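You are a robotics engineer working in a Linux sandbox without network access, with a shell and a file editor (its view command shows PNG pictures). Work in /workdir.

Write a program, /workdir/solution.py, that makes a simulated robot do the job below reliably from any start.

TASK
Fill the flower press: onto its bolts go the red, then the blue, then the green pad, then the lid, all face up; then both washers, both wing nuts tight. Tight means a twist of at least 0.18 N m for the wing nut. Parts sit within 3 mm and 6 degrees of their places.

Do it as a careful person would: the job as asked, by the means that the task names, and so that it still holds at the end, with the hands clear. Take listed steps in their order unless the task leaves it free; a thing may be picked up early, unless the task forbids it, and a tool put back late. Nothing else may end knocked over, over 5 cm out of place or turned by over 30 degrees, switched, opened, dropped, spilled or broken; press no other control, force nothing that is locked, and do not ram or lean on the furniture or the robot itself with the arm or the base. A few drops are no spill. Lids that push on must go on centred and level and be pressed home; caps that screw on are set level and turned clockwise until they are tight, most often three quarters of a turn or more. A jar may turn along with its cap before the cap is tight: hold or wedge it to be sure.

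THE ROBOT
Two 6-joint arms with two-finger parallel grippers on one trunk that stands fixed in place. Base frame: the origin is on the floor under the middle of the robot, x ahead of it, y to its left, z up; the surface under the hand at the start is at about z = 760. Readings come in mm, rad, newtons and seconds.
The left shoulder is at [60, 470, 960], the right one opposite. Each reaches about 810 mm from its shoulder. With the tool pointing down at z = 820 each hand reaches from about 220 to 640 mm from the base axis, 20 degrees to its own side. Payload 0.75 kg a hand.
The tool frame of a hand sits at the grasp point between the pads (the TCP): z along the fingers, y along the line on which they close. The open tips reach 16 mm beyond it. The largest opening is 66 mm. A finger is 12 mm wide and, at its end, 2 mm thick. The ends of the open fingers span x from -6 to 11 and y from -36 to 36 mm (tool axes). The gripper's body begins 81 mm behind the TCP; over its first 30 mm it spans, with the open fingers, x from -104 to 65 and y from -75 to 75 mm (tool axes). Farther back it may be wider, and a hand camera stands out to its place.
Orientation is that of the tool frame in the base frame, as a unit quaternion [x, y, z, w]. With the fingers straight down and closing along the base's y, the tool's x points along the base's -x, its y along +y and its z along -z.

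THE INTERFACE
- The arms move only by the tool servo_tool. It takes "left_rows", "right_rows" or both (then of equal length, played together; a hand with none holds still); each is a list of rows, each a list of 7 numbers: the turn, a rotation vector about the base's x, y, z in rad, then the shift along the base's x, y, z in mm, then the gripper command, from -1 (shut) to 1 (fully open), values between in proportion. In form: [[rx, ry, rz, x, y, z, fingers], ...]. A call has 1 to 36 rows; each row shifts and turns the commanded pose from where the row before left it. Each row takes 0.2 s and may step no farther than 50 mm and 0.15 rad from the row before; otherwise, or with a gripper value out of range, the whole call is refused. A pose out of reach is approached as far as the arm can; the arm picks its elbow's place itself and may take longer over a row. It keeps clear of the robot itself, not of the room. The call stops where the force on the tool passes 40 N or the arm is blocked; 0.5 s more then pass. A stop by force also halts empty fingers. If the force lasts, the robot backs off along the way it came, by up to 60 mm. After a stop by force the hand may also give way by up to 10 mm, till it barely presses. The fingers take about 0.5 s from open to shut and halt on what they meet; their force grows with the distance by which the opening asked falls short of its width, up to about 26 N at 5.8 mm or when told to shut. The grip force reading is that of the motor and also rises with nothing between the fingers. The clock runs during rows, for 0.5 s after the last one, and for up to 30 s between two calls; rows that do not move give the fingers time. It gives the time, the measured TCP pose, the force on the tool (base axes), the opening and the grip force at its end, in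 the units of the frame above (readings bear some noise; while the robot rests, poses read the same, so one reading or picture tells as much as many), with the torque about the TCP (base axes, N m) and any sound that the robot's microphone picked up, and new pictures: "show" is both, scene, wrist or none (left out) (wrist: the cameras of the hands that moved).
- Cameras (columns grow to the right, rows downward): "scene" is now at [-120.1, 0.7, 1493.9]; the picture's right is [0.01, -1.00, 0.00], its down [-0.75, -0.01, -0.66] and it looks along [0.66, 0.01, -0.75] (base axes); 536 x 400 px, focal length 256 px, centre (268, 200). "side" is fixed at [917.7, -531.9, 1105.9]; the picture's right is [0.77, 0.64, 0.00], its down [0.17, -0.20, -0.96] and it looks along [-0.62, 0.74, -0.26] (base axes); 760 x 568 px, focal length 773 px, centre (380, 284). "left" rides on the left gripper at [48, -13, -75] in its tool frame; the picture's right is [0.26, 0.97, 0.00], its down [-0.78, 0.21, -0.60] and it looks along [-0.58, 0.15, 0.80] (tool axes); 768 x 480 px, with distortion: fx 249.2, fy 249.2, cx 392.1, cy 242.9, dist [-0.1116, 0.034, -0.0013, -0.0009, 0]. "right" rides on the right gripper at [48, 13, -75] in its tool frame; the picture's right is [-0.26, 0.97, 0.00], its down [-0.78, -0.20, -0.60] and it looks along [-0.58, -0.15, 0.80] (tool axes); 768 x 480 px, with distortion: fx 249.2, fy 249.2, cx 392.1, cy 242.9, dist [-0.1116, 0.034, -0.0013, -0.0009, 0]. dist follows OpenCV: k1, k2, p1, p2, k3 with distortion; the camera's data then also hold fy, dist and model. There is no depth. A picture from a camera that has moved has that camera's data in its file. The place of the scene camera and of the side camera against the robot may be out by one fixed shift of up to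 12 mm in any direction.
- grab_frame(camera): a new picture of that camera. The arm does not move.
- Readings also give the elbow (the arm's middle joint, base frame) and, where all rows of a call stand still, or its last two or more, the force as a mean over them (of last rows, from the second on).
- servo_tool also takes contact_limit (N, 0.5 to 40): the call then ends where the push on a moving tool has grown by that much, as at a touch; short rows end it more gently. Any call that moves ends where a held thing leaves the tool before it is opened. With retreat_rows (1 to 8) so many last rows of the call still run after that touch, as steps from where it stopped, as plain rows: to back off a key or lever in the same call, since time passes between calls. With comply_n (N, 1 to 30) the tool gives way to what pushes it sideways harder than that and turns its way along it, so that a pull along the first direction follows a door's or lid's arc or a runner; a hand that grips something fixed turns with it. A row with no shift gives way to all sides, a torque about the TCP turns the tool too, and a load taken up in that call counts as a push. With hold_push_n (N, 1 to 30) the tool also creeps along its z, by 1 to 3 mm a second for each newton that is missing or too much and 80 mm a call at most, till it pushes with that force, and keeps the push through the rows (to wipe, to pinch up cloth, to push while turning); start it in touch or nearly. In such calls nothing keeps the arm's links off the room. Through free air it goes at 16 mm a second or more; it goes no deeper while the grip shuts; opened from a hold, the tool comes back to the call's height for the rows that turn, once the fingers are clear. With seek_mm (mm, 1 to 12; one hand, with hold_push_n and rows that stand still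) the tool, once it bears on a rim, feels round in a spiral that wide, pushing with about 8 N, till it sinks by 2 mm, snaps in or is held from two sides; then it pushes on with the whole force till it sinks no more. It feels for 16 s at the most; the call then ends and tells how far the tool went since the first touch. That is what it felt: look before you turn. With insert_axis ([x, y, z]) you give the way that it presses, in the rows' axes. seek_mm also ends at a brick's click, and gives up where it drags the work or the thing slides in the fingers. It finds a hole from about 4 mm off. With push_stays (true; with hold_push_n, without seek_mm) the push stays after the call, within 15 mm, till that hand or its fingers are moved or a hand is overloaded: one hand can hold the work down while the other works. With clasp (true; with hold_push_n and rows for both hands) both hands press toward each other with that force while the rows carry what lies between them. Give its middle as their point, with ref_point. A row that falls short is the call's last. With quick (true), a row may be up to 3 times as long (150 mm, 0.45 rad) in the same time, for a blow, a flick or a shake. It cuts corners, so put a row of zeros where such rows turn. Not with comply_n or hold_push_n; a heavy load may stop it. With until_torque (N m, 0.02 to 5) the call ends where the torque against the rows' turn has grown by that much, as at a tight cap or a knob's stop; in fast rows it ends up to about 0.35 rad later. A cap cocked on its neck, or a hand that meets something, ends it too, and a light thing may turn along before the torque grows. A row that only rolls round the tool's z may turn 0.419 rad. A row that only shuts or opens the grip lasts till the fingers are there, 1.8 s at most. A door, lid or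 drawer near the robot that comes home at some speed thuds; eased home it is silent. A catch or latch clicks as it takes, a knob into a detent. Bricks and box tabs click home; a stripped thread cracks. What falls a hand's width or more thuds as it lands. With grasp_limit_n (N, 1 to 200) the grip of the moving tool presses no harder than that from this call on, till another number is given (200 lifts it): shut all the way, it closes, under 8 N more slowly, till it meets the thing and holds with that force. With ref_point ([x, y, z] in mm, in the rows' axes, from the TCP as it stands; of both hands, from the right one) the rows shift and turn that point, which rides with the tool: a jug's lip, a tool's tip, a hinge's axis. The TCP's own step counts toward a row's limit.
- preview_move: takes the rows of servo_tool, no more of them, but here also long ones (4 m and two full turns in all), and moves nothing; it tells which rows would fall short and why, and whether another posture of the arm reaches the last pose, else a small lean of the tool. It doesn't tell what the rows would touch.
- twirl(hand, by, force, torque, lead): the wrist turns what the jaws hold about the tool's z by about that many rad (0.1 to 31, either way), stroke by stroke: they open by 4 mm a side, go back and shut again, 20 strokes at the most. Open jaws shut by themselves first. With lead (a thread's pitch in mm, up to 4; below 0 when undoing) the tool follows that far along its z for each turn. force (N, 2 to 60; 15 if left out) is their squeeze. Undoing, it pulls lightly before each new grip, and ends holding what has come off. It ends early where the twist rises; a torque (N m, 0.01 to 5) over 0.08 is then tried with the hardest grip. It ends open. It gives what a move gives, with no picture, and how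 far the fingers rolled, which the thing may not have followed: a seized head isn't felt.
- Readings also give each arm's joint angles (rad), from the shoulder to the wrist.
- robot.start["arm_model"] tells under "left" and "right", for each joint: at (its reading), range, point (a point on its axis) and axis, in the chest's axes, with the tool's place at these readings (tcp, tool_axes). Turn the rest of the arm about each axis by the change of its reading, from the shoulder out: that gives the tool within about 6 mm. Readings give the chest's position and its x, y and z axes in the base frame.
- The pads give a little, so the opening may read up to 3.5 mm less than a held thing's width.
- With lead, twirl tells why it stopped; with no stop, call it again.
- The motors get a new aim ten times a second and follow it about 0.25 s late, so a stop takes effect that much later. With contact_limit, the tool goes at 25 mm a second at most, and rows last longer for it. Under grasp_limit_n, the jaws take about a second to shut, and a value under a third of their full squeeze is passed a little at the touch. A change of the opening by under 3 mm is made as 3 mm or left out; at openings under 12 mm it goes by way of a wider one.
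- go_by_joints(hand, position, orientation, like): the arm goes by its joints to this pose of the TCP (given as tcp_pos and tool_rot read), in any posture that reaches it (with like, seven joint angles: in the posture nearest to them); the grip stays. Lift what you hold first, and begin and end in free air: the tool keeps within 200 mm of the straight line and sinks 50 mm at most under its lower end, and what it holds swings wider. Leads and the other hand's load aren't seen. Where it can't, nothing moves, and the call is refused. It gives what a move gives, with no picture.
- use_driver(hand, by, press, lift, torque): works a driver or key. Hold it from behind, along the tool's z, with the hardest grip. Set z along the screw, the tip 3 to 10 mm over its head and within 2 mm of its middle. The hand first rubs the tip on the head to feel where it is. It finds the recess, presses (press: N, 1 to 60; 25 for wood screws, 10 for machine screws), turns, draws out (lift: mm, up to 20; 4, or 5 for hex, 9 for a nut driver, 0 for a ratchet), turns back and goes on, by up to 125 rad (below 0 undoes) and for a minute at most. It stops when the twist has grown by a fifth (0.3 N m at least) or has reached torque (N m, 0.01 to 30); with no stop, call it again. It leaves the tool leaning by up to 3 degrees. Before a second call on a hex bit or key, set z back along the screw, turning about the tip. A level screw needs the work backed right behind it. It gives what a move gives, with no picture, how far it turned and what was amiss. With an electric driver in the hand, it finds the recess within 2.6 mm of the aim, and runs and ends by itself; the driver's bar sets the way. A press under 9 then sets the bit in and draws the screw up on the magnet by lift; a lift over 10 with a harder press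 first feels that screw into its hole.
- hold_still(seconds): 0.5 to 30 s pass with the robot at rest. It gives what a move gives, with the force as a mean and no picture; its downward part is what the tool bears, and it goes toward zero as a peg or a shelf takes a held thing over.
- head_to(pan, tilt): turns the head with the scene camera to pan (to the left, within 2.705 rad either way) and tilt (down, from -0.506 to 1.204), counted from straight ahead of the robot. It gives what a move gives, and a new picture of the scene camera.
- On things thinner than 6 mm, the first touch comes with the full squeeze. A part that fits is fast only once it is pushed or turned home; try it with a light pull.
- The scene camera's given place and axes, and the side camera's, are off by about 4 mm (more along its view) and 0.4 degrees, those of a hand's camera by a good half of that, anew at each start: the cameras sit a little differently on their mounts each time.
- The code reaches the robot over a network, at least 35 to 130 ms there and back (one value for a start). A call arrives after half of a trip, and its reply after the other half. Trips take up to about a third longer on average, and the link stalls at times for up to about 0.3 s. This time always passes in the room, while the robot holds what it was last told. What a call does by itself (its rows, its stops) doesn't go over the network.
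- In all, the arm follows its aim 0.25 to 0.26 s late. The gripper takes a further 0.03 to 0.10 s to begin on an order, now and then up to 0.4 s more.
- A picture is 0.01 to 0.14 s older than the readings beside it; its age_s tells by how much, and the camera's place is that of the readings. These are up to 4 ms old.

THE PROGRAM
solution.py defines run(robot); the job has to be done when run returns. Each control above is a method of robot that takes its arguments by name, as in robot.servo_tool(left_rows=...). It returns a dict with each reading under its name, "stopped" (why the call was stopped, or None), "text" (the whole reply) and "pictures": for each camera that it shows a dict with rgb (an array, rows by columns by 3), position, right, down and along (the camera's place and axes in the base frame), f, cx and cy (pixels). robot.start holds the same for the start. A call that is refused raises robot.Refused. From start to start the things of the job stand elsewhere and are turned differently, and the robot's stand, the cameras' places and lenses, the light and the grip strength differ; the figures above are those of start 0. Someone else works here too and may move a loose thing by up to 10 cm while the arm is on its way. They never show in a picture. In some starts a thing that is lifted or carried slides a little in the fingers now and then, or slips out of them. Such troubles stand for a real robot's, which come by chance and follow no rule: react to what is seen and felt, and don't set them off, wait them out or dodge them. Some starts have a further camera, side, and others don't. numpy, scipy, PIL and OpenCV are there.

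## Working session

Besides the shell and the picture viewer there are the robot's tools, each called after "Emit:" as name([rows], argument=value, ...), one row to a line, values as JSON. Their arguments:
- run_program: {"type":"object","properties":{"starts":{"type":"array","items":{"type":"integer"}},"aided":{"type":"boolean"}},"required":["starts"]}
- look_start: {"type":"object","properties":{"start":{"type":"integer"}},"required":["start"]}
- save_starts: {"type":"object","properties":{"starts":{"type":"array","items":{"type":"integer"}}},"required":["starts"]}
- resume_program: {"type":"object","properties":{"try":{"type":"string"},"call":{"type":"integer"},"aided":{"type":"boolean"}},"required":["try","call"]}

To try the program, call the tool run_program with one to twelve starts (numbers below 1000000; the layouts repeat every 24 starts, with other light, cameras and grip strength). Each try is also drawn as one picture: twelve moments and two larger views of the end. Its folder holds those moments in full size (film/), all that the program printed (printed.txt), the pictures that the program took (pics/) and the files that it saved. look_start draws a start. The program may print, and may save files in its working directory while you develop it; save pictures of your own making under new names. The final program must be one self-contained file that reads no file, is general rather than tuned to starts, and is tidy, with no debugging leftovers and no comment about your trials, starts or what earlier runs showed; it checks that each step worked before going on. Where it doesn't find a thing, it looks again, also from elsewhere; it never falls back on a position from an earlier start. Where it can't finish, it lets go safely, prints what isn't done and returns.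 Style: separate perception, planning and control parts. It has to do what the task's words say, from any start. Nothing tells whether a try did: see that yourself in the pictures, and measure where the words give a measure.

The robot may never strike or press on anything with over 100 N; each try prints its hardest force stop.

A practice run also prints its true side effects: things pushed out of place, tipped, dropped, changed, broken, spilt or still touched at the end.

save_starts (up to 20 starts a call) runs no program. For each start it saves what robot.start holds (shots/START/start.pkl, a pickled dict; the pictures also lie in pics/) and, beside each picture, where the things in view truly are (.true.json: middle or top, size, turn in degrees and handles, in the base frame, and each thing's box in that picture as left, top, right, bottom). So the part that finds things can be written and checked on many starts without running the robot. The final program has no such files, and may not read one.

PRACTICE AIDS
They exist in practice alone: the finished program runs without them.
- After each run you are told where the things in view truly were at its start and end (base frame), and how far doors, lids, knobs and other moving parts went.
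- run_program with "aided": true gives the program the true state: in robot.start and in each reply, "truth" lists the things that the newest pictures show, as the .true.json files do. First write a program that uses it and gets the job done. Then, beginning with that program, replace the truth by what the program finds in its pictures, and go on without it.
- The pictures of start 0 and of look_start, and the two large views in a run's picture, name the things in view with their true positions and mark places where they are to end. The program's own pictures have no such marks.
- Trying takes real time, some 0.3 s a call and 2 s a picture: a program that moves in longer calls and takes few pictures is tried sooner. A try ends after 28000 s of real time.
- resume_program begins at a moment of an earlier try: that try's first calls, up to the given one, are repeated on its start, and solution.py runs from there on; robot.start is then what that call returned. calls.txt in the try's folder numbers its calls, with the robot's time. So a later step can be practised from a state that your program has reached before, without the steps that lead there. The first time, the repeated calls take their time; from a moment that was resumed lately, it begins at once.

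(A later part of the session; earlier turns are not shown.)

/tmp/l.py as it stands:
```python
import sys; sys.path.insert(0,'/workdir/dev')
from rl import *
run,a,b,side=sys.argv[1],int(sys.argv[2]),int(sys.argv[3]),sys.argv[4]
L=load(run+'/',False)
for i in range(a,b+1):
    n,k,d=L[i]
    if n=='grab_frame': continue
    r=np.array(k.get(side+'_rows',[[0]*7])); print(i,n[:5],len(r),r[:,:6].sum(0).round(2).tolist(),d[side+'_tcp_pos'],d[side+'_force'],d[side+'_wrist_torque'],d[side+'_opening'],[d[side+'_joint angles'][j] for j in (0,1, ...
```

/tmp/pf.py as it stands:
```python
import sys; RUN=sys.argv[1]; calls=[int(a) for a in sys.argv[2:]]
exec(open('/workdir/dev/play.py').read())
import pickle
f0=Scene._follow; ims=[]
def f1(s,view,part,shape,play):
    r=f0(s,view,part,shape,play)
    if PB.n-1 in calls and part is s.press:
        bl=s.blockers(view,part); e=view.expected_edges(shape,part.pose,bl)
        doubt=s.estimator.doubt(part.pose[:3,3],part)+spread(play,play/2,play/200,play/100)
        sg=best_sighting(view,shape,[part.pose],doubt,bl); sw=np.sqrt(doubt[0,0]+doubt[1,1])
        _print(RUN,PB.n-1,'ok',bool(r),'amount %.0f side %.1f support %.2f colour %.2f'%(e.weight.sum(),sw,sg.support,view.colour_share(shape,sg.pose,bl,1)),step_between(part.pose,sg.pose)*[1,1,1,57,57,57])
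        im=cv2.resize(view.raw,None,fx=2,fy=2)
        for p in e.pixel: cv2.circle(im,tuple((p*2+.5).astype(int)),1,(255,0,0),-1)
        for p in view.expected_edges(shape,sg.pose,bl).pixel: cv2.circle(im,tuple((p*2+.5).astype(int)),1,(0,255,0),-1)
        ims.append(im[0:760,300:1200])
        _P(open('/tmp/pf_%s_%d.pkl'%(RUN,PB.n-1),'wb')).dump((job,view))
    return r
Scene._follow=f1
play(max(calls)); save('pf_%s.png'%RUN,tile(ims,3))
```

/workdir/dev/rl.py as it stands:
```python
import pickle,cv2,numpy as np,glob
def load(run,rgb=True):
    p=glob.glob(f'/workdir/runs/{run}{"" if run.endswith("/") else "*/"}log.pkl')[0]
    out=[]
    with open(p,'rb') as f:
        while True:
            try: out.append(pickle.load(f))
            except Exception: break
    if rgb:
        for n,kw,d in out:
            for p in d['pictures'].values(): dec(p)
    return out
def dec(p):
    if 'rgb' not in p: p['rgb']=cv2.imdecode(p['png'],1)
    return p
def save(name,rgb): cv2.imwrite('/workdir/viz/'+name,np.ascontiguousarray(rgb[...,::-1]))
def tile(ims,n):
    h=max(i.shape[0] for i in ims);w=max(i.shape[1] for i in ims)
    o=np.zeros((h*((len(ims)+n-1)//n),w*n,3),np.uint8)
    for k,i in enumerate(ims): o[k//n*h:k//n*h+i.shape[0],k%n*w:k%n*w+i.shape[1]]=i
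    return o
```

Emit:
run_program(starts=[325,341,356,366,301,303,304,306,309,310,313,315])

```text
start 325: the program ran to its end; ended at 1841 s after 919 calls; force stops 0; side effects: none; picture: runs/066_start325/film.png
truly, at the start (base frame, mm): flower press base middle [500.0, 61.0, 794.0], turned -95.0 degrees; poppy pad middle [332.0, -35.0, 777.0], turned -92.0 degrees; cornflower pad middle [418.0, 176.0, 777.0], turned -92.0 degrees; blotter pad middle [340.0, 179.0, 777.0], turned -92.0 degrees; flower press lid middle [410.0, -38.0, 779.0], turned -92.0 degrees; thick washer middle [482.0, -67.0, 763.0], turned 120.0 degrees; thick washer middle [492.0, -136.0, 763.0], turned -100.0 degrees; wing nut middle [635.0, 189.0, 766.0], turned -13.0 degrees; wing nut middle [486.0, -174.0, 766.0], turned 8.0 degrees; drying board middle [375.0, 71.0, 766.0], turned -92.0 degrees
truly, at the end (base frame, mm): flower press base middle [499.0, 59.0, 794.0], turned -95.0 degrees; poppy pad middle [499.0, 59.0, 778.0], turned -95.0 degrees; cornflower pad middle [499.0, 59.0, 787.0], turned 85.0 degrees; blotter pad middle [498.0, 60.0, 796.0], turned 85.0 degrees; flower press lid middle [498.0, 60.0, 807.0], turned -95.0 degrees; thick washer middle [505.0, 133.0, 816.0], turned -150.0 degrees; thick washer middle [492.0, -14.0, 816.0], turned -141.0 degrees; wing nut middle [506.0, 133.0, 829.0], turned -38.0 degrees; wing nut middle [492.0, -14.0, 829.0], turned -171.0 degrees; round brush middle [614.0, -525.0, 775.0], turned 90.0 degrees; drying board middle [375.0, 70.0, 766.0], turned -92.0 degrees
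truly, parts that move: sketchbook cover turns from 0 (shut) to 180 (open) degrees: 180 at the start, 180 to 180 on the way, 180 at the end; painted page turns from 0 (shut) to 180 (open) degrees: -0 at the start, -0 to -0 on the way, -0 at the end
Setback in 'stand the wing nuts up': stopped in row 33 (left hand): the held thing left the tool; the commanded pose is now the measured one
Setback in 'tighten the right wing nut': the press is no longer where it was
Setback in 'tighten the right wing nut': the wing nut is no longer where it was
The press is filled and both wing nuts are tight.

start 341: the program ran to its end; ended at 1853 s after 930 calls; force stops 0; side effects: none; picture: runs/066_start341/film.png
truly, at the start (base frame, mm): flower press base middle [522.0, 56.0, 794.0], turned -85.0 degrees; poppy pad middle [329.0, -37.0, 777.0], turned -91.0 degrees; cornflower pad middle [412.0, 175.0, 777.0], turned -91.0 degrees; blotter pad middle [334.0, 177.0, 777.0], turned -91.0 degrees; flower press lid middle [407.0, -39.0, 779.0], turned -91.0 degrees; thick washer middle [523.0, 195.0, 763.0], turned -70.0 degrees; thick washer middle [403.0, -183.0, 763.0], turned -102.0 degrees; wing nut middle [595.0, 251.0, 766.0], turned 141.0 degrees; wing nut middle [497.0, -138.0, 769.0], turned -14.0 degrees; drying board middle [371.0, 69.0, 766.0], turned -91.0 degrees
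truly, at the end (base frame, mm): flower press base middle [516.0, 53.0, 794.0], turned -87.0 degrees; poppy pad middle [516.0, 52.0, 778.0], turned -87.0 degrees; cornflower pad middle [515.0, 52.0, 787.0], turned 93.0 degrees; blotter pad middle [516.0, 53.0, 796.0], turned 94.0 degrees; flower press lid middle [515.0, 53.0, 807.0], turned -86.0 degrees; thick washer middle [511.0, 127.0, 816.0], turned -81.0 degrees; thick washer middle [521.0, -21.0, 816.0], turned -34.0 degrees; wing nut middle [512.0, 127.0, 829.0], turned 147.0 degrees; wing nut middle [520.0, -21.0, 829.0], turned 56.0 degrees; round brush middle [614.0, -525.0, 775.0], turned 90.0 degrees; drying board middle [372.0, 68.0, 766.0], turned -91.0 degrees
truly, parts that move: sketchbook cover turns from 0 (shut) to 180 (open) degrees: 180 at the start, 180 to 180 on the way, 180 at the end; painted page turns from 0 (shut) to 180 (open) degrees: -0 at the start, -0 to -0 on the way, -0 at the end; top art cabinet drawer slides from 0 (shut) to 415 (open) mm: 0 at the start, 0 to 0 on the way, 0 at the end
Setback in 'put the green pad on': the green pad can't be made out in the fingers
Setback in 'tighten the left wing nut': the fingers missed the nut's hub
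The press is filled and both wing nuts are tight.

start 356: the program ran to its end; ended at 1998 s after 1003 calls; force stops 0; side effects: none; picture: runs/066_start356/film.png
truly, at the start (base frame, mm): flower press base middle [442.0, 112.0, 794.0], turned -90.0 degrees; poppy pad middle [280.0, -31.0, 777.0], turned -92.0 degrees; cornflower pad middle [364.0, 181.0, 777.0], turned -92.0 degrees; blotter pad middle [286.0, 183.0, 777.0], turned -92.0 degrees; flower press lid middle [386.0, -134.0, 775.0], turned 89.0 degrees; thick washer middle [431.0, 241.0, 763.0], turned 8.0 degrees; thick washer middle [443.0, -154.0, 763.0], turned -137.0 degrees; wing nut middle [544.0, 128.0, 766.0], turned 124.0 degrees; wing nut middle [452.0, -77.0, 766.0], turned 53.0 degrees; drying board middle [322.0, 75.0, 766.0], turned -92.0 degrees; sketchbook cover middle [699.0, -240.0, 762.0], turned to 180.0 degrees (shut 0.0, open 180.0); round brush middle [564.0, -475.0, 775.0], turned 90.0 degrees; large paper block middle [755.0, -15.0, 765.0], turned -87.0 degrees
truly, at the end (base frame, mm): flower press base middle [442.0, 109.0, 794.0], turned -91.0 degrees; poppy pad middle [442.0, 109.0, 778.0], turned -91.0 degrees; cornflower pad middle [442.0, 109.0, 787.0], turned 89.0 degrees; blotter pad middle [443.0, 108.0, 796.0], turned 89.0 degrees; flower press lid middle [443.0, 110.0, 807.0], turned -91.0 degrees; thick washer middle [443.0, 182.0, 816.0], turned 1.0 degrees; thick washer middle [441.0, 35.0, 816.0], turned -57.0 degrees; wing nut middle [443.0, 183.0, 829.0], turned 129.0 degrees; wing nut middle [441.0, 35.0, 829.0], turned -139.0 degrees; round brush middle [564.0, -475.0, 775.0], turned 90.0 degrees; drying board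 middle [325.0, 75.0, 766.0], turned -91.0 degrees
truly, parts that move: sketchbook cover turns from 0 (shut) to 180 (open) degrees: 180 at the start, 180 to 180 on the way, 180 at the end; painted page turns from 0 (shut) to 180 (open) degrees: -0 at the start, -0 to -0 on the way, -0 at the end
Setback in 'put the left washer on': the washer is no longer where it was
Setback in 'stand the wing nuts up': stopped in row 9 (left hand): the held thing left the tool; the commanded pose is now the measured one
Setback in 'tighten the right wing nut': stopped in row 29 (right hand): the held thing left the tool; the commanded pose is now the measured one
The press is filled and both wing nuts are tight.

start 366: the program ran to its end; ended at 1741 s after 861 calls; force stops 0; side effects: none; picture: runs/066_start366/film.png
truly, at the start (base frame, mm): flower press base middle [469.0, 64.0, 794.0], turned -109.0 degrees; poppy pad middle [283.0, -51.0, 777.0], turned -89.0 degrees; cornflower pad middle [358.0, 164.0, 777.0], turned -89.0 degrees; blotter pad middle [280.0, 163.0, 777.0], turned -89.0 degrees; flower press lid middle [361.0, -50.0, 779.0], turned -89.0 degrees; thick washer middle [431.0, 190.0, 763.0], turned 176.0 degrees; thick washer middle [429.0, -99.0, 763.0], turned -88.0 degrees; wing nut middle [475.0, 232.0, 766.0], turned -108.0 degrees; wing nut middle [424.0, -236.0, 766.0], turned 32.0 degrees; drying board middle [320.0, 56.0, 766.0], turned -89.0 degrees
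truly, at the end (base frame, mm): flower press base middle [465.0, 64.0, 794.0], turned -107.0 degrees; poppy pad middle [465.0, 63.0, 778.0], turned -108.0 degrees; cornflower pad middle [465.0, 63.0, 787.0], turned 72.0 degrees; blotter pad middle [465.0, 63.0, 796.0], turned 72.0 degrees; flower press lid middle [466.0, 65.0, 807.0], turned -107.0 degrees; thick washer middle [487.0, 135.0, 816.0], turned 170.0 degrees; thick washer middle [443.0, -6.0, 816.0], turned -76.0 degrees; wing nut middle [487.0, 135.0, 829.0], turned -67.0 degrees; wing nut middle [443.0, -6.0, 829.0], turned 39.0 degrees; round brush middle [564.0, -525.0, 775.0], turned 90.0 degrees; drying board middle [320.0, 56.0, 766.0], turned -89.0 degrees
truly, parts that move: sketchbook cover turns from 0 (shut) to 180 (open) degrees: 180 at the start, 180 to 180 on the way, 180 at the end; painted page turns from 0 (shut) to 180 (open) degrees: -0 at the start, -0 to -0 on the way, -0 at the end
Setback in 'put the blue pad on': stopped in row 25 (left hand): the held thing left the tool; the commanded pose is now the measured one
Setback in 'stand the wing nuts up': the wing nut is no longer where it was
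The press is filled and both wing nuts are tight.

start 301: the program ran to its end; ended at 1927 s after 930 calls; force stops 0; side effects: none; picture: runs/066_start301/film.png
truly, at the start (base frame, mm): flower press base middle [500.0, 61.0, 794.0], turned -95.0 degrees; poppy pad middle [332.0, -35.0, 777.0], turned -92.0 degrees; cornflower pad middle [418.0, 176.0, 777.0], turned -92.0 degrees; blotter pad middle [340.0, 179.0, 777.0], turned -92.0 degrees; flower press lid middle [410.0, -38.0, 779.0], turned -92.0 degrees; thick washer middle [482.0, -67.0, 763.0], turned 120.0 degrees; thick washer middle [492.0, -136.0, 763.0], turned -100.0 degrees; wing nut middle [635.0, 189.0, 766.0], turned -13.0 degrees; wing nut middle [486.0, -174.0, 766.0], turned 8.0 degrees; drying board middle [375.0, 71.0, 766.0], turned -92.0 degrees
truly, at the end (base frame, mm): flower press base middle [492.0, 58.0, 794.0], turned -96.0 degrees; poppy pad middle [492.0, 57.0, 778.0], turned -95.0 degrees; cornflower pad middle [491.0, 57.0, 787.0], turned 85.0 degrees; blotter pad middle [491.0, 57.0, 796.0], turned 85.0 degrees; flower press lid middle [492.0, 59.0, 807.0], turned -96.0 degrees; thick washer middle [499.0, 132.0, 816.0], turned 37.0 degrees; thick washer middle [484.0, -15.0, 816.0], turned -153.0 degrees; wing nut middle [499.0, 131.0, 829.0], turned -50.0 degrees; wing nut middle [485.0, -16.0, 829.0], turned 29.0 degrees; round brush middle [614.0, -525.0, 775.0], turned 90.0 degrees; drying board middle [375.0, 71.0, 766.0], turned -92.0 degrees
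truly, parts that move: sketchbook cover turns from 0 (shut) to 180 (open) degrees: 180 at the start, 180 to 180 on the way, 180 at the end; painted page turns from 0 (shut) to 180 (open) degrees: -0 at the start, -0 to -0 on the way, -0 at the end
Setback in 'tighten the left wing nut': the wing nut has tipped in the fingers
The press is filled and both wing nuts are tight.

start 303: the program ran to its end; ended at 1732 s after 882 calls; force stops 0; side effects: none; picture: runs/066_start303/film.png
truly, at the start (base frame, mm): flower press base middle [519.0, 52.0, 794.0], turned -96.0 degrees; poppy pad middle [338.0, -45.0, 777.0], turned -90.0 degrees; cornflower pad middle [416.0, 169.0, 777.0], turned -90.0 degrees; blotter pad middle [338.0, 169.0, 777.0], turned -90.0 degrees; flower press lid middle [487.0, -199.0, 766.0], turned -3.0 degrees; thick washer middle [510.0, 191.0, 763.0], turned 158.0 degrees; thick washer middle [385.0, -183.0, 763.0], turned -133.0 degrees; wing nut middle [662.0, 231.0, 766.0], turned -170.0 degrees; wing nut middle [504.0, -140.0, 766.0], turned 6.0 degrees; drying board middle [377.0, 62.0, 766.0], turned -90.0 degrees
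truly, at the end (base frame, mm): flower press base middle [518.0, 53.0, 794.0], turned -97.0 degrees; poppy pad middle [517.0, 52.0, 778.0], turned -97.0 degrees; cornflower pad middle [517.0, 52.0, 787.0], turned 83.0 degrees; blotter pad middle [518.0, 53.0, 796.0], turned 83.0 degrees; flower press lid middle [517.0, 52.0, 807.0], turned 83.0 degrees; thick washer middle [526.0, 126.0, 816.0], turned -152.0 degrees; thick washer middle [508.0, -20.0, 816.0], turned 29.0 degrees; wing nut middle [526.0, 126.0, 829.0], turned -49.0 degrees; wing nut middle [509.0, -21.0, 829.0], turned -154.0 degrees; round brush middle [614.0, -525.0, 775.0], turned 90.0 degrees; drying board middle [377.0, 62.0, 766.0], turned -90.0 degrees
truly, parts that move: sketchbook cover turns from 0 (shut) to 180 (open) degrees: 180 at the start, 180 to 180 on the way, 180 at the end; painted page turns from 0 (shut) to 180 (open) degrees: -0 at the start, -0 to -0 on the way, -0 at the end; top art cabinet drawer slides from 0 (shut) to 415 (open) mm: 0 at the start, 0 to 0 on the way, 0 at the end
Setback in 'put the left washer on': stopped in row 8 (left hand): the held thing left the tool; the commanded pose is now the measured one
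Setback in 'stand the wing nuts up': stopped in row 8 (right hand): the held thing left the tool; the commanded pose is now the measured one
The press is filled and both wing nuts are tight.

start 304: the program ran to its end; ended at 1716 s after 891 calls; force stops 0; side effects: none; picture: runs/066_start304/film.png
truly, at the start (base frame, mm): flower press base middle [465.0, 73.0, 794.0], turned -86.0 degrees; poppy pad middle [280.0, -14.0, 777.0], turned -91.0 degrees; cornflower pad middle [363.0, 198.0, 777.0], turned -91.0 degrees; blotter pad middle [285.0, 200.0, 777.0], turned -91.0 degrees; flower press lid middle [345.0, -84.0, 778.0], turned 91.0 degrees; thick washer middle [449.0, 213.0, 763.0], turned 32.0 degrees; thick washer middle [469.0, -173.0, 763.0], turned -88.0 degrees; wing nut middle [475.0, 279.0, 766.0], turned 97.0 degrees; wing nut middle [428.0, -80.0, 766.0], turned 110.0 degrees; drying board middle [321.0, 92.0, 766.0], turned -91.0 degrees; sketchbook cover middle [699.0, -240.0, 762.0], turned to 180.0 degrees (shut 0.0, open 180.0); round brush middle [564.0, -475.0, 775.0], turned 90.0 degrees
truly, at the end (base frame, mm): flower press base middle [466.0, 81.0, 794.0], turned -85.0 degrees; poppy pad middle [466.0, 80.0, 778.0], turned -85.0 degrees; cornflower pad middle [466.0, 80.0, 787.0], turned 95.0 degrees; blotter pad middle [466.0, 80.0, 796.0], turned 95.0 degrees; flower press lid middle [465.0, 80.0, 807.0], turned 95.0 degrees; thick washer middle [460.0, 154.0, 816.0], turned 26.0 degrees; thick washer middle [473.0, 8.0, 816.0], turned -19.0 degrees; wing nut middle [460.0, 154.0, 829.0], turned -30.0 degrees; wing nut middle [472.0, 7.0, 829.0], turned -6.0 degrees; round brush middle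 [564.0, -475.0, 775.0], turned 90.0 degrees; drying board middle [322.0, 92.0, 766.0], turned -91.0 degrees
truly, parts that move: sketchbook cover turns from 0 (shut) to 180 (open) degrees: 180 at the start, 180 to 180 on the way, 180 at the end; painted page turns from 0 (shut) to 180 (open) degrees: -0 at the start, -0 to -0 on the way, -0 at the end
Setback in 'tighten the left wing nut': the wing nut is no longer where it was
The press is filled and both wing nuts are tight.

start 306: the program ran to its end; ended at 1781 s after 925 calls; force stops 0; side effects: none; picture: runs/066_start306/film.png
truly, at the start (base frame, mm): flower press base middle [448.0, 72.0, 794.0], turned -78.0 degrees; poppy pad middle [282.0, -65.0, 777.0], turned -89.0 degrees; cornflower pad middle [357.0, 150.0, 777.0], turned -89.0 degrees; blotter pad middle [279.0, 149.0, 777.0], turned -89.0 degrees; flower press lid middle [360.0, -64.0, 779.0], turned -89.0 degrees; thick washer middle [445.0, 199.0, 763.0], turned -75.0 degrees; thick washer middle [401.0, -200.0, 763.0], turned 13.0 degrees; wing nut middle [591.0, 12.0, 766.0], turned 155.0 degrees; wing nut middle [446.0, -96.0, 766.0], turned -15.0 degrees; drying board middle [319.0, 42.0, 766.0], turned -89.0 degrees; sketchbook cover middle [699.0, -290.0, 762.0], turned to 180.0 degrees (shut 0.0, open 180.0); large paper block middle [755.0, -65.0, 765.0], turned -87.0 degrees
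truly, at the end (base frame, mm): flower press base middle [454.0, 69.0, 794.0], turned -78.0 degrees; poppy pad middle [454.0, 68.0, 778.0], turned -78.0 degrees; cornflower pad middle [454.0, 69.0, 787.0], turned 102.0 degrees; blotter pad middle [454.0, 69.0, 796.0], turned 102.0 degrees; flower press lid middle [453.0, 70.0, 807.0], turned -78.0 degrees; thick washer middle [438.0, 141.0, 816.0], turned -38.0 degrees; thick washer middle [469.0, -3.0, 816.0], turned -69.0 degrees; wing nut middle [439.0, 142.0, 829.0], turned -96.0 degrees; wing nut middle [469.0, -3.0, 829.0], turned 51.0 degrees; round brush middle [564.0, -525.0, 775.0], turned 90.0 degrees
truly, parts that move: sketchbook cover turns from 0 (shut) to 180 (open) degrees: 180 at the start, 180 to 180 on the way, 180 at the end; painted page turns from 0 (shut) to 180 (open) degrees: -0 at the start, -0 to -0 on the way, -0 at the end
Setback in 'stand the wing nuts up': stopped in row 5 (right hand): the held thing left the tool; the commanded pose is now the measured one
The press is filled and both wing nuts are tight.

start 309: the program ran to its end; ended at 1482 s after 789 calls; force stops 0; side effects: none; picture: runs/066_start309/film.png
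truly, at the start (base frame, mm): flower press base middle [445.0, 69.0, 794.0], turned -99.0 degrees; poppy pad middle [278.0, 6.0, 777.0], turned -91.0 degrees; cornflower pad middle [359.0, 219.0, 777.0], turned -91.0 degrees; blotter pad middle [281.0, 220.0, 777.0], turned -91.0 degrees; flower press lid middle [356.0, 5.0, 779.0], turned -91.0 degrees; thick washer middle [469.0, 214.0, 763.0], turned -102.0 degrees; thick washer middle [460.0, -55.0, 763.0], turned 130.0 degrees; wing nut middle [649.0, 198.0, 766.0], turned -23.0 degrees; wing nut middle [457.0, -126.0, 766.0], turned -129.0 degrees; drying board middle [318.0, 112.0, 766.0], turned -91.0 degrees
truly, at the end (base frame, mm): flower press base middle [443.0, 68.0, 794.0], turned -99.0 degrees; poppy pad middle [443.0, 68.0, 778.0], turned -99.0 degrees; cornflower pad middle [443.0, 67.0, 787.0], turned 81.0 degrees; blotter pad middle [442.0, 68.0, 796.0], turned 81.0 degrees; flower press lid middle [443.0, 68.0, 807.0], turned -99.0 degrees; thick washer middle [455.0, 141.0, 816.0], turned -107.0 degrees; thick washer middle [432.0, -5.0, 816.0], turned 119.0 degrees; wing nut middle [455.0, 141.0, 829.0], turned 59.0 degrees; wing nut middle [432.0, -5.0, 829.0], turned 35.0 degrees; round brush middle [564.0, -475.0, 775.0], turned 90.0 degrees; drying board middle [318.0, 112.0, 766.0], turned -91.0 degrees
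truly, parts that move: sketchbook cover turns from 0 (shut) to 180 (open) degrees: 180 at the start, 180 to 180 on the way, 180 at the end; painted page turns from 0 (shut) to 180 (open) degrees: -0 at the start, -0 to -0 on the way, -0 at the end
Setback in 'stand the wing nuts up': the wing nut is no longer where it was
The press is filled and both wing nuts are tight.

start 310: the program ran to its end; ended at 1812 s after 906 calls; force stops 0; side effects: none; picture: runs/066_start310/film.png
truly, at the start (base frame, mm): flower press base middle [463.0, 115.0, 794.0], turned -91.0 degrees; poppy pad middle [288.0, 5.0, 777.0], turned -90.0 degrees; cornflower pad middle [366.0, 219.0, 777.0], turned -90.0 degrees; blotter pad middle [288.0, 219.0, 777.0], turned -90.0 degrees; flower press lid middle [407.0, -182.0, 766.0], turned 159.0 degrees; thick washer middle [468.0, 246.0, 763.0], turned -94.0 degrees; thick washer middle [424.0, -3.0, 763.0], turned -82.0 degrees; wing nut middle [579.0, 265.0, 766.0], turned 13.0 degrees; wing nut middle [462.0, -60.0, 766.0], turned -89.0 degrees; drying board middle [327.0, 112.0, 766.0], turned -90.0 degrees
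truly, at the end (base frame, mm): flower press base middle [462.0, 116.0, 794.0], turned -93.0 degrees; poppy pad middle [462.0, 115.0, 778.0], turned -93.0 degrees; cornflower pad middle [462.0, 116.0, 787.0], turned 87.0 degrees; blotter pad middle [462.0, 116.0, 796.0], turned 87.0 degrees; flower press lid middle [462.0, 116.0, 807.0], turned 87.0 degrees; thick washer middle [465.0, 190.0, 816.0], turned -56.0 degrees; thick washer middle [459.0, 42.0, 816.0], turned -100.0 degrees; wing nut middle [466.0, 190.0, 829.0], turned 131.0 degrees; wing nut middle [459.0, 43.0, 829.0], turned -138.0 degrees; round brush middle [564.0, -475.0, 775.0], turned 90.0 degrees; drying board middle [327.0, 112.0, 766.0], turned -90.0 degrees
truly, parts that move: sketchbook cover turns from 0 (shut) to 180 (open) degrees: 180 at the start, 180 to 180 on the way, 180 at the end; painted page turns from 0 (shut) to 180 (open) degrees: -0 at the start, -0 to -0 on the way, -0 at the end
Setback in 'put the right washer on': the washer has tipped in the fingers
The press is filled and both wing nuts are tight.

start 313: the program ran to its end; ended at 1626 s after 835 calls; force stops 0; side effects: none; picture: runs/066_start313/film.png
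truly, at the start (base frame, mm): flower press base middle [460.0, 101.0, 794.0], turned -90.0 degrees; poppy pad middle [293.0, -7.0, 777.0], turned -93.0 degrees; cornflower pad middle [383.0, 202.0, 777.0], turned -93.0 degrees; blotter pad middle [305.0, 207.0, 777.0], turned -93.0 degrees; flower press lid middle [370.0, -90.0, 777.0], turned -81.0 degrees; thick washer middle [479.0, 252.0, 763.0], turned -89.0 degrees; thick washer middle [453.0, -56.0, 763.0], turned -116.0 degrees; wing nut middle [488.0, 269.0, 766.0], turned 159.0 degrees; wing nut middle [465.0, -110.0, 766.0], turned -2.0 degrees; drying board middle [338.0, 98.0, 766.0], turned -93.0 degrees; sketch block middle [775.0, 190.0, 764.0], turned -95.0 degrees
truly, at the end (base frame, mm): flower press base middle [457.0, 104.0, 794.0], turned -90.0 degrees; poppy pad middle [457.0, 103.0, 778.0], turned -90.0 degrees; cornflower pad middle [457.0, 103.0, 787.0], turned 90.0 degrees; blotter pad middle [457.0, 105.0, 796.0], turned 90.0 degrees; flower press lid middle [457.0, 104.0, 807.0], turned -91.0 degrees; thick washer middle [457.0, 178.0, 816.0], turned -165.0 degrees; thick washer middle [457.0, 30.0, 816.0], turned -51.0 degrees; wing nut middle [458.0, 178.0, 829.0], turned -53.0 degrees; wing nut middle [457.0, 30.0, 829.0], turned -113.0 degrees; round brush middle [564.0, -475.0, 775.0], turned 90.0 degrees; drying board middle [337.0, 99.0, 766.0], turned -94.0 degrees
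truly, parts that move: sketchbook cover turns from 0 (shut) to 180 (open) degrees: 180 at the start, 180 to 180 on the way, 180 at the end; painted page turns from 0 (shut) to 180 (open) degrees: -0 at the start, -0 to -0 on the way, -0 at the end
Setback in 'put the right washer on': the washer is no longer where it was
The press is filled and both wing nuts are tight.

start 315: the program ran to its end; ended at 2360 s after 1122 calls; force stops 0; side effects: none; picture: runs/066_start315/film.png
truly, at the start (base frame, mm): flower press base middle [442.0, 112.0, 794.0], turned -90.0 degrees; poppy pad middle [285.0, 7.0, 777.0], turned -91.0 degrees; cornflower pad middle [368.0, 219.0, 777.0], turned -91.0 degrees; blotter pad middle [290.0, 221.0, 777.0], turned -91.0 degrees; flower press lid middle [440.0, -62.0, 776.0], turned -180.0 degrees; thick washer middle [432.0, -25.0, 763.0], turned -101.0 degrees; wing nut middle [520.0, 60.0, 766.0], turned 85.0 degrees; wing nut middle [444.0, -130.0, 766.0], turned -64.0 degrees; drying board middle [327.0, 113.0, 766.0], turned -91.0 degrees
truly, at the end (base frame, mm): flower press base middle [443.0, 114.0, 794.0], turned -90.0 degrees; poppy pad middle [443.0, 113.0, 778.0], turned -91.0 degrees; cornflower pad middle [443.0, 113.0, 787.0], turned 90.0 degrees; blotter pad middle [443.0, 113.0, 796.0], turned 90.0 degrees; flower press lid middle [442.0, 114.0, 807.0], turned -90.0 degrees; thick washer middle [444.0, 187.0, 816.0], turned 38.0 degrees; wing nut middle [444.0, 188.0, 829.0], turned -51.0 degrees; wing nut middle [442.0, 40.0, 829.0], turned -124.0 degrees; round brush middle [564.0, -475.0, 775.0], turned 90.0 degrees; drying board middle [327.0, 113.0, 766.0], turned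 -91.0 degrees
truly, parts that move: sketchbook cover turns from 0 (shut) to 180 (open) degrees: 180 at the start, 180 to 180 on the way, 180 at the end; painted page turns from 0 (shut) to 180 (open) degrees: -0 at the start, -0 to -0 on the way, -0 at the end
Setback in 'put the left washer on': the washer is no longer where it was
Setback in 'stand the wing nuts up': stopped in row 29 (left hand): the held thing left the tool; the commanded pose is now the measured one
Setback in 'tighten the right wing nut': the wing nut has tipped in the fingers
The press is filled and both wing nuts are tight.
```

```bash
cd /workdir; cp solution.py dev/traced_066.py; rm -rf dev/src_066; cp -r src dev/src_066; cat dev/last.py; python3 dev/last.py 066; grep -n -B12 "Setback" runs/066_start341/trace.txt | cut -c1-160; grep -n -B10 "press is no longer" runs/066_start325/trace.txt | cut -c1-160
```

```text
import sys,glob,cv2,numpy as np,re
ims=[]
for r in sorted(glob.glob('runs/%s_start*'%sys.argv[1])):
    fs=sorted(glob.glob(r+'/pics/*.png'),key=lambda f:int(re.search(r'/(\d+)_[a-z]+\.png',f)[1]))
    im=cv2.imread(fs[-1])[0:400,120:660].copy(); cv2.putText(im,r[-3:],(5,25),0,.9,(0,0,255),2); ims.append(cv2.resize(im,(450,333),interpolation=cv2.INTER_AREA))
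while len(ims)%4: ims.append(ims[0]*0)
cv2.imwrite('viz/a.png',np.vstack([np.hstack(ims[i:i+4]) for i in range(0,len(ims),4)]))
80- 141   345 held_pose -> [ 0.03  0.07  0.58 -0.1   0.04  0.07] False
81- 141   345 _depths_on -> [14.54 16.7 ]
82- 141   345 _sinks_on -> True
83- 143   350 let_go (522.3 56.3 787.2 y-85.0 t1.1)
84- 147   356 _follow -> blue pad Slab 0.84 n168 d[-1.46 -0.03  1.38 -0.1   0.67 -0.01]
85- 147   356 == put the green pad on cpu 100
86- 147   356 pick left green pad (333.3 177.8 773.0 y88.7 t0.2) stacking_grips c0.4 lean 25/25 goal (520.7 56.7 791.7 y-84.7 t0.1)
87- 151   367  _follow -> green pad Slab 0.83 n159 d[-0.06  0.66  0.3  -0.37 -0.01  0.02]
88- 154   370  _follow -> green pad Slab 0.78 n166 d[-0.13  0.98 -0.47 -0.25 -0.08  0.01]
89- 157   375  _lower_around -> miss [-0.28 -0.2   0.12 -0.31  0.45  0.12]
90- 158   377  shut_on -> True 48.8
91- 163   392 held_pose -> None
92: 163   392 !! Setback in 'put the green pad on': the green pad can't be made out in the fingers
--
328- 778  1572 shut_on -> True 11.9
329- 780  1578 _turn -> False wrist -44 tq 0.05 twist 0.20 open 11.8 z 822.6 hub 822.7
330- 785  1587 _follow -> wing nut Nut 0.57 n77 d[-0.57  0.04 -0.26 -0.19 -1.1   0.79]
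331- 786  1590 shut_on -> True 11.8
332- 788  1596 _turn -> False wrist -44 tq 0.04 twist 0.11 open 11.8 z 821.4 hub 822.1
333- 793  1607 _follow -> wing nut Nut 0.52 n72 d[-0.65  0.47 -0.35  0.36 -0.33  0.65]
334- 794  1609 shut_on -> True 11.9
335- 796  1615 _turn -> False wrist -44 tq 0.05 twist 0.16 open 11.8 z 821.6 hub 821.6
336- 801  1626 _follow -> wing nut Nut 0.58 n70 d[-0.33  0.52 -0.05 -0.33 -1.03  2.5 ]
337- 802  1628 shut_on -> True 11.8
338- 809  1637 _turn -> False wrist -42 tq 0.06 twist 0.19 open 11.8 z 821.5 hub 821.1
339- 814  1648 _follow -> wing nut Nut 0.62 n68 d[-0.52  0.29 -0.11 -0.06 -1.05  4.78]
340: 819  1656 !! Setback in 'tighten the left wing nut': the fingers missed the nut's hub
219- 429   890  shut_on -> True 33.1
220- 433   904 let_go (487.7 -213.8 762.2 y-150.0 t10.1)
221- 436   911 shut_on -> False 0.0
222- 437   913 inspect wing nut [ 486.91 -212.62  767.  ]
223- 447   931  _accept -> wing nut True 0.52 (490.3 -215.4 760.0 y29.6 t0.1)
224- 447   931 == tighten the right wing nut cpu 169
225- 447   931 pick left press (501.8 61.9 759.5 y85.1 t0.6) press c1.6 lean -30/-30 goal (489.8 -28.1 759.5 y85.1 t0.6)
226- 453   948  _follow -> press Press None
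227- 456   951  _follow -> press Press None
228- 459   954  _follow -> press Press None
229: 459   954 !! Setback in 'tighten the right wing nut': the press is no longer where it was
```

View /workdir/viz/a.png

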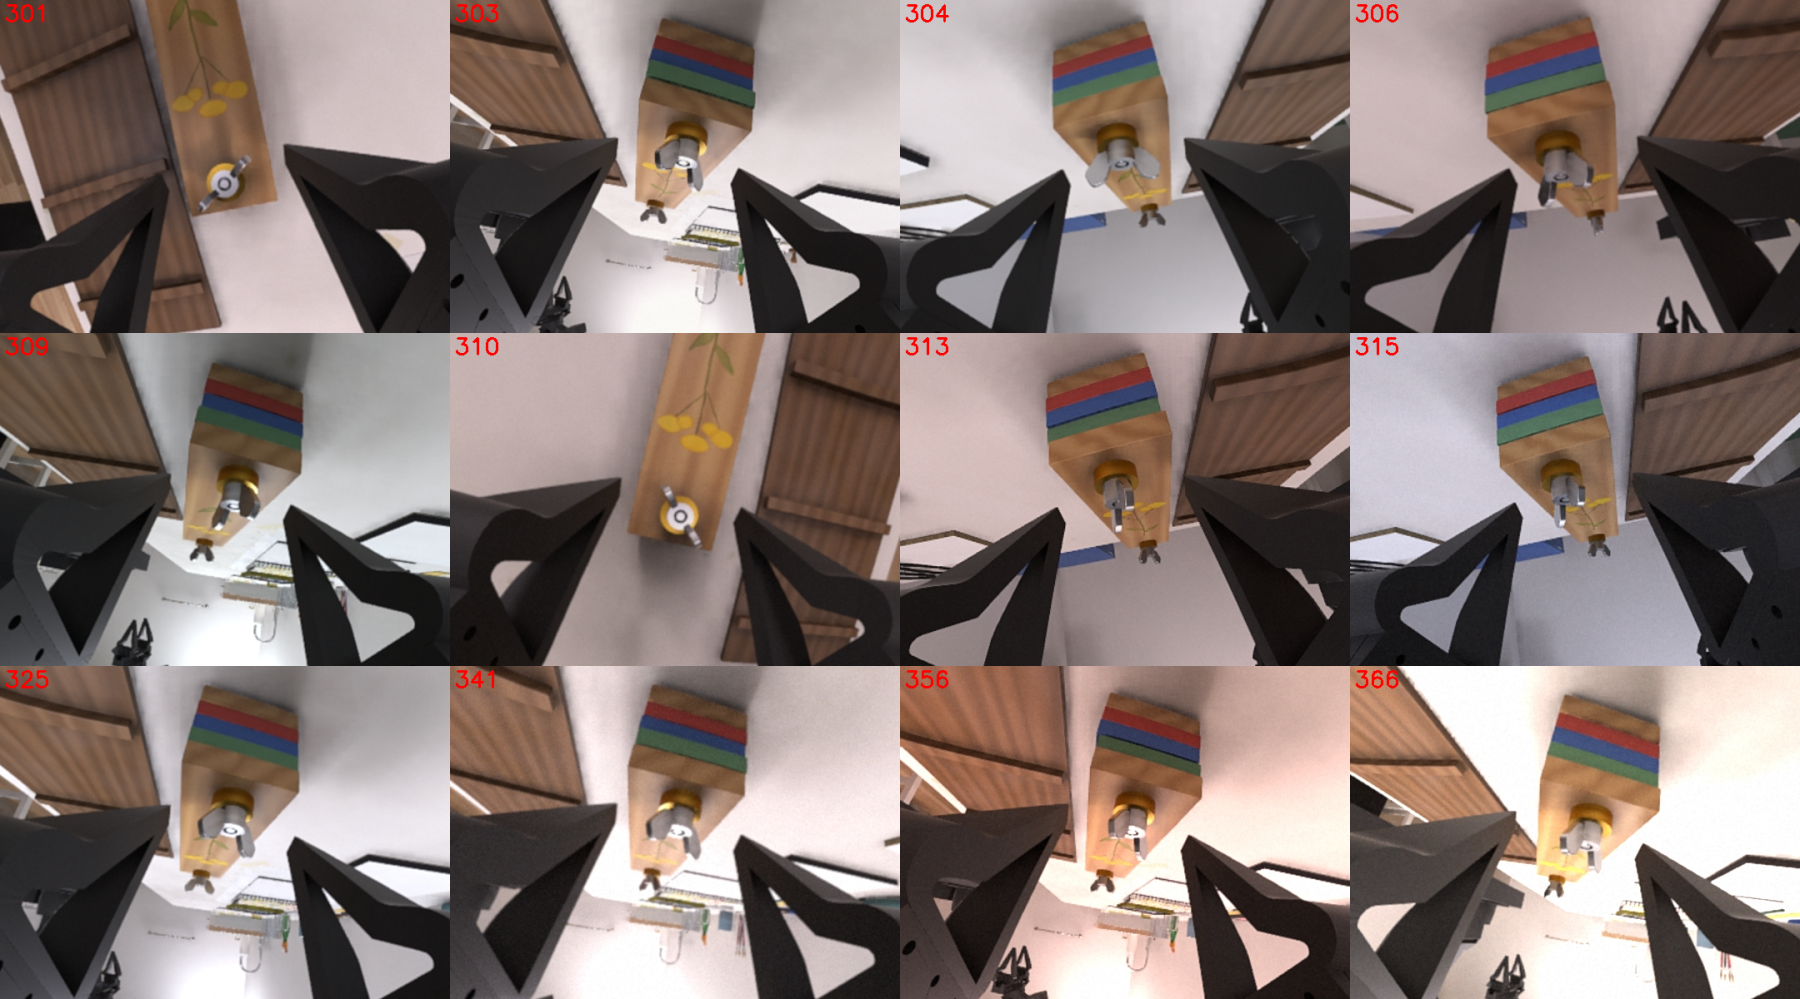

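```bash
cd /workdir; export OMP_NUM_THREADS=1 OPENBLAS_NUM_THREADS=1; timeout 500 python3 /tmp/pf.py 066_start325 453 456 459 2>&1 | tail -4; python3 /tmp/l.py 066_start341 810 821 left; python3 - <<'E'
import sys; sys.path.insert(0,'dev')
from rl import *
L=load('066_start341/',False)
ims=[dec(L[i][2]['pictures']['left'])['rgb'] for i in (154,163)]
a=cv2.imread('viz/pf_066_start325.png')[...,::-1]; a=cv2.resize(a,(1536,int(a.shape[0]*1536/a.shape[1])),interpolation=cv2.INTER_AREA)
save('a.png',np.vstack([a,np.hstack(ims)]))
E
```

```text
066_start325 453 ok False amount 71 side 1.6 support 0.39 colour 0.81 [ 0.04 -1.3   0.32 -0.01 -0.14 -0.85]
066_start325 456 ok False amount 49 side 1.6 support 0.44 colour 0.84 [ 0.37 -1.26  0.45 -0.24  0.05 -0.57]
066_start325 459 ok False amount 59 side 1.6 support 0.41 colour 0.83 [-0.04 -0.62 -1.46  0.22  0.19  0.22]
Setback in 'tighten the right wing nut': the press is no longer where it was
810 servo 1 [0.02, 0.02, 0.01, 1.28, 2.23, -9.49] [494.2, 107.8, 842.4] [-4.7, 2.7, -0.1] [-0.04, -0.11, 0.0] 11.8 [0.689, 0.901, 0.866, 0.016, 1.382, -0.73] 
811 servo 4 [0.0, 0.0, 0.0, 0.0, 0.0, 0.0] [493.6, 108.8, 841.3] [-0.5, -0.3, 0.1] [0.03, 0.06, 0.01] 47.8 [0.689, 0.901, 0.869, 0.014, 1.382, -0.73] 
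812 servo 27 [-0.07, 0.13, 3.13, -1.28, 5.86, -1.24] [493.2, 113.9, 841.3] [-2.0, 1.8, 0.0] [-0.03, 0.0, -0.03] 47.8 [0.681, 0.873, 0.92, 0.021, 1.347, 2.402] 
813 hold_ 1 [0, 0, 0, 0, 0, 0] [493.3, 113.8, 841.5] [-0.2, 1.2, -0.2] [-0.02, 0.01, -0.03] 47.8 [0.681, 0.873, 0.92, 0.021, 1.347, 2.402] 
815 servo 7 [0.0, 0.0, 0.08, -0.67, 0.47, -0.65] [493.4, 114.3, 841.1] [-1.4, 0.8, -0.7] [-0.06, 0.01, 0.02] 47.8 [0.681, 0.873, 0.922, 0.017, 1.346, 2.482] 
816 servo 4 [0.0, 0.0, 0.0, -0.17, -0.08, 0.33] [492.0, 115.0, 841.1] [-1.3, 0.7, -0.8] [0.06, 0.04, -0.02] 47.8 [0.681, 0.873, 0.92, 0.021, 1.356, 2.487] 
817 servo 4 [-0.0, -0.0, -0.0, 0.84, -0.36, 0.09] [493.5, 114.1, 841.6] [-2.9, 2.2, -0.8] [-0.07, -0.05, 0.01] 47.8 [0.681, 0.873, 0.92, 0.019, 1.347, 2.482] 
818 servo 4 [-0.0, 0.0, 0.0, -0.37, -0.04, -0.99] [493.1, 114.1, 838.4] [-2.6, 2.2, -0.3] [-0.02, -0.03, 0.02] 47.8 [0.681, 0.873, 0.93, 0.021, 1.335, 2.485] 
819 servo 4 [0.0, 0.0, -0.0, 0.12, 0.09, 0.63] [494.4, 113.4, 843.9] [-0.2, 0.7, 0.8] [0.02, 0.1, -0.02] 47.8 [0.681, 0.873, 0.911, 0.019, 1.354, 2.485] 
820 servo 4 [0.0, 0.0, 0.0, 0.0, 0.0, 0.0] [495.1, 113.3, 843.7] [3.2, -2.4, 0.7] [0.04, 0.07, -0.04] 61.7 [0.681, 0.873, 0.913, 0.017, 1.349, 2.485] 
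821 servo 11 [-0.0, -0.01, -0.0, 1.4, -0.35, 52.11] [496.7, 112.5, 890.1] [3.7, -3.0, 0.9] [0.08, 0.1, -0.01] 61.7 [0.681, 0.846, 0.805, 0.016, 1.485, 2.485] 
```

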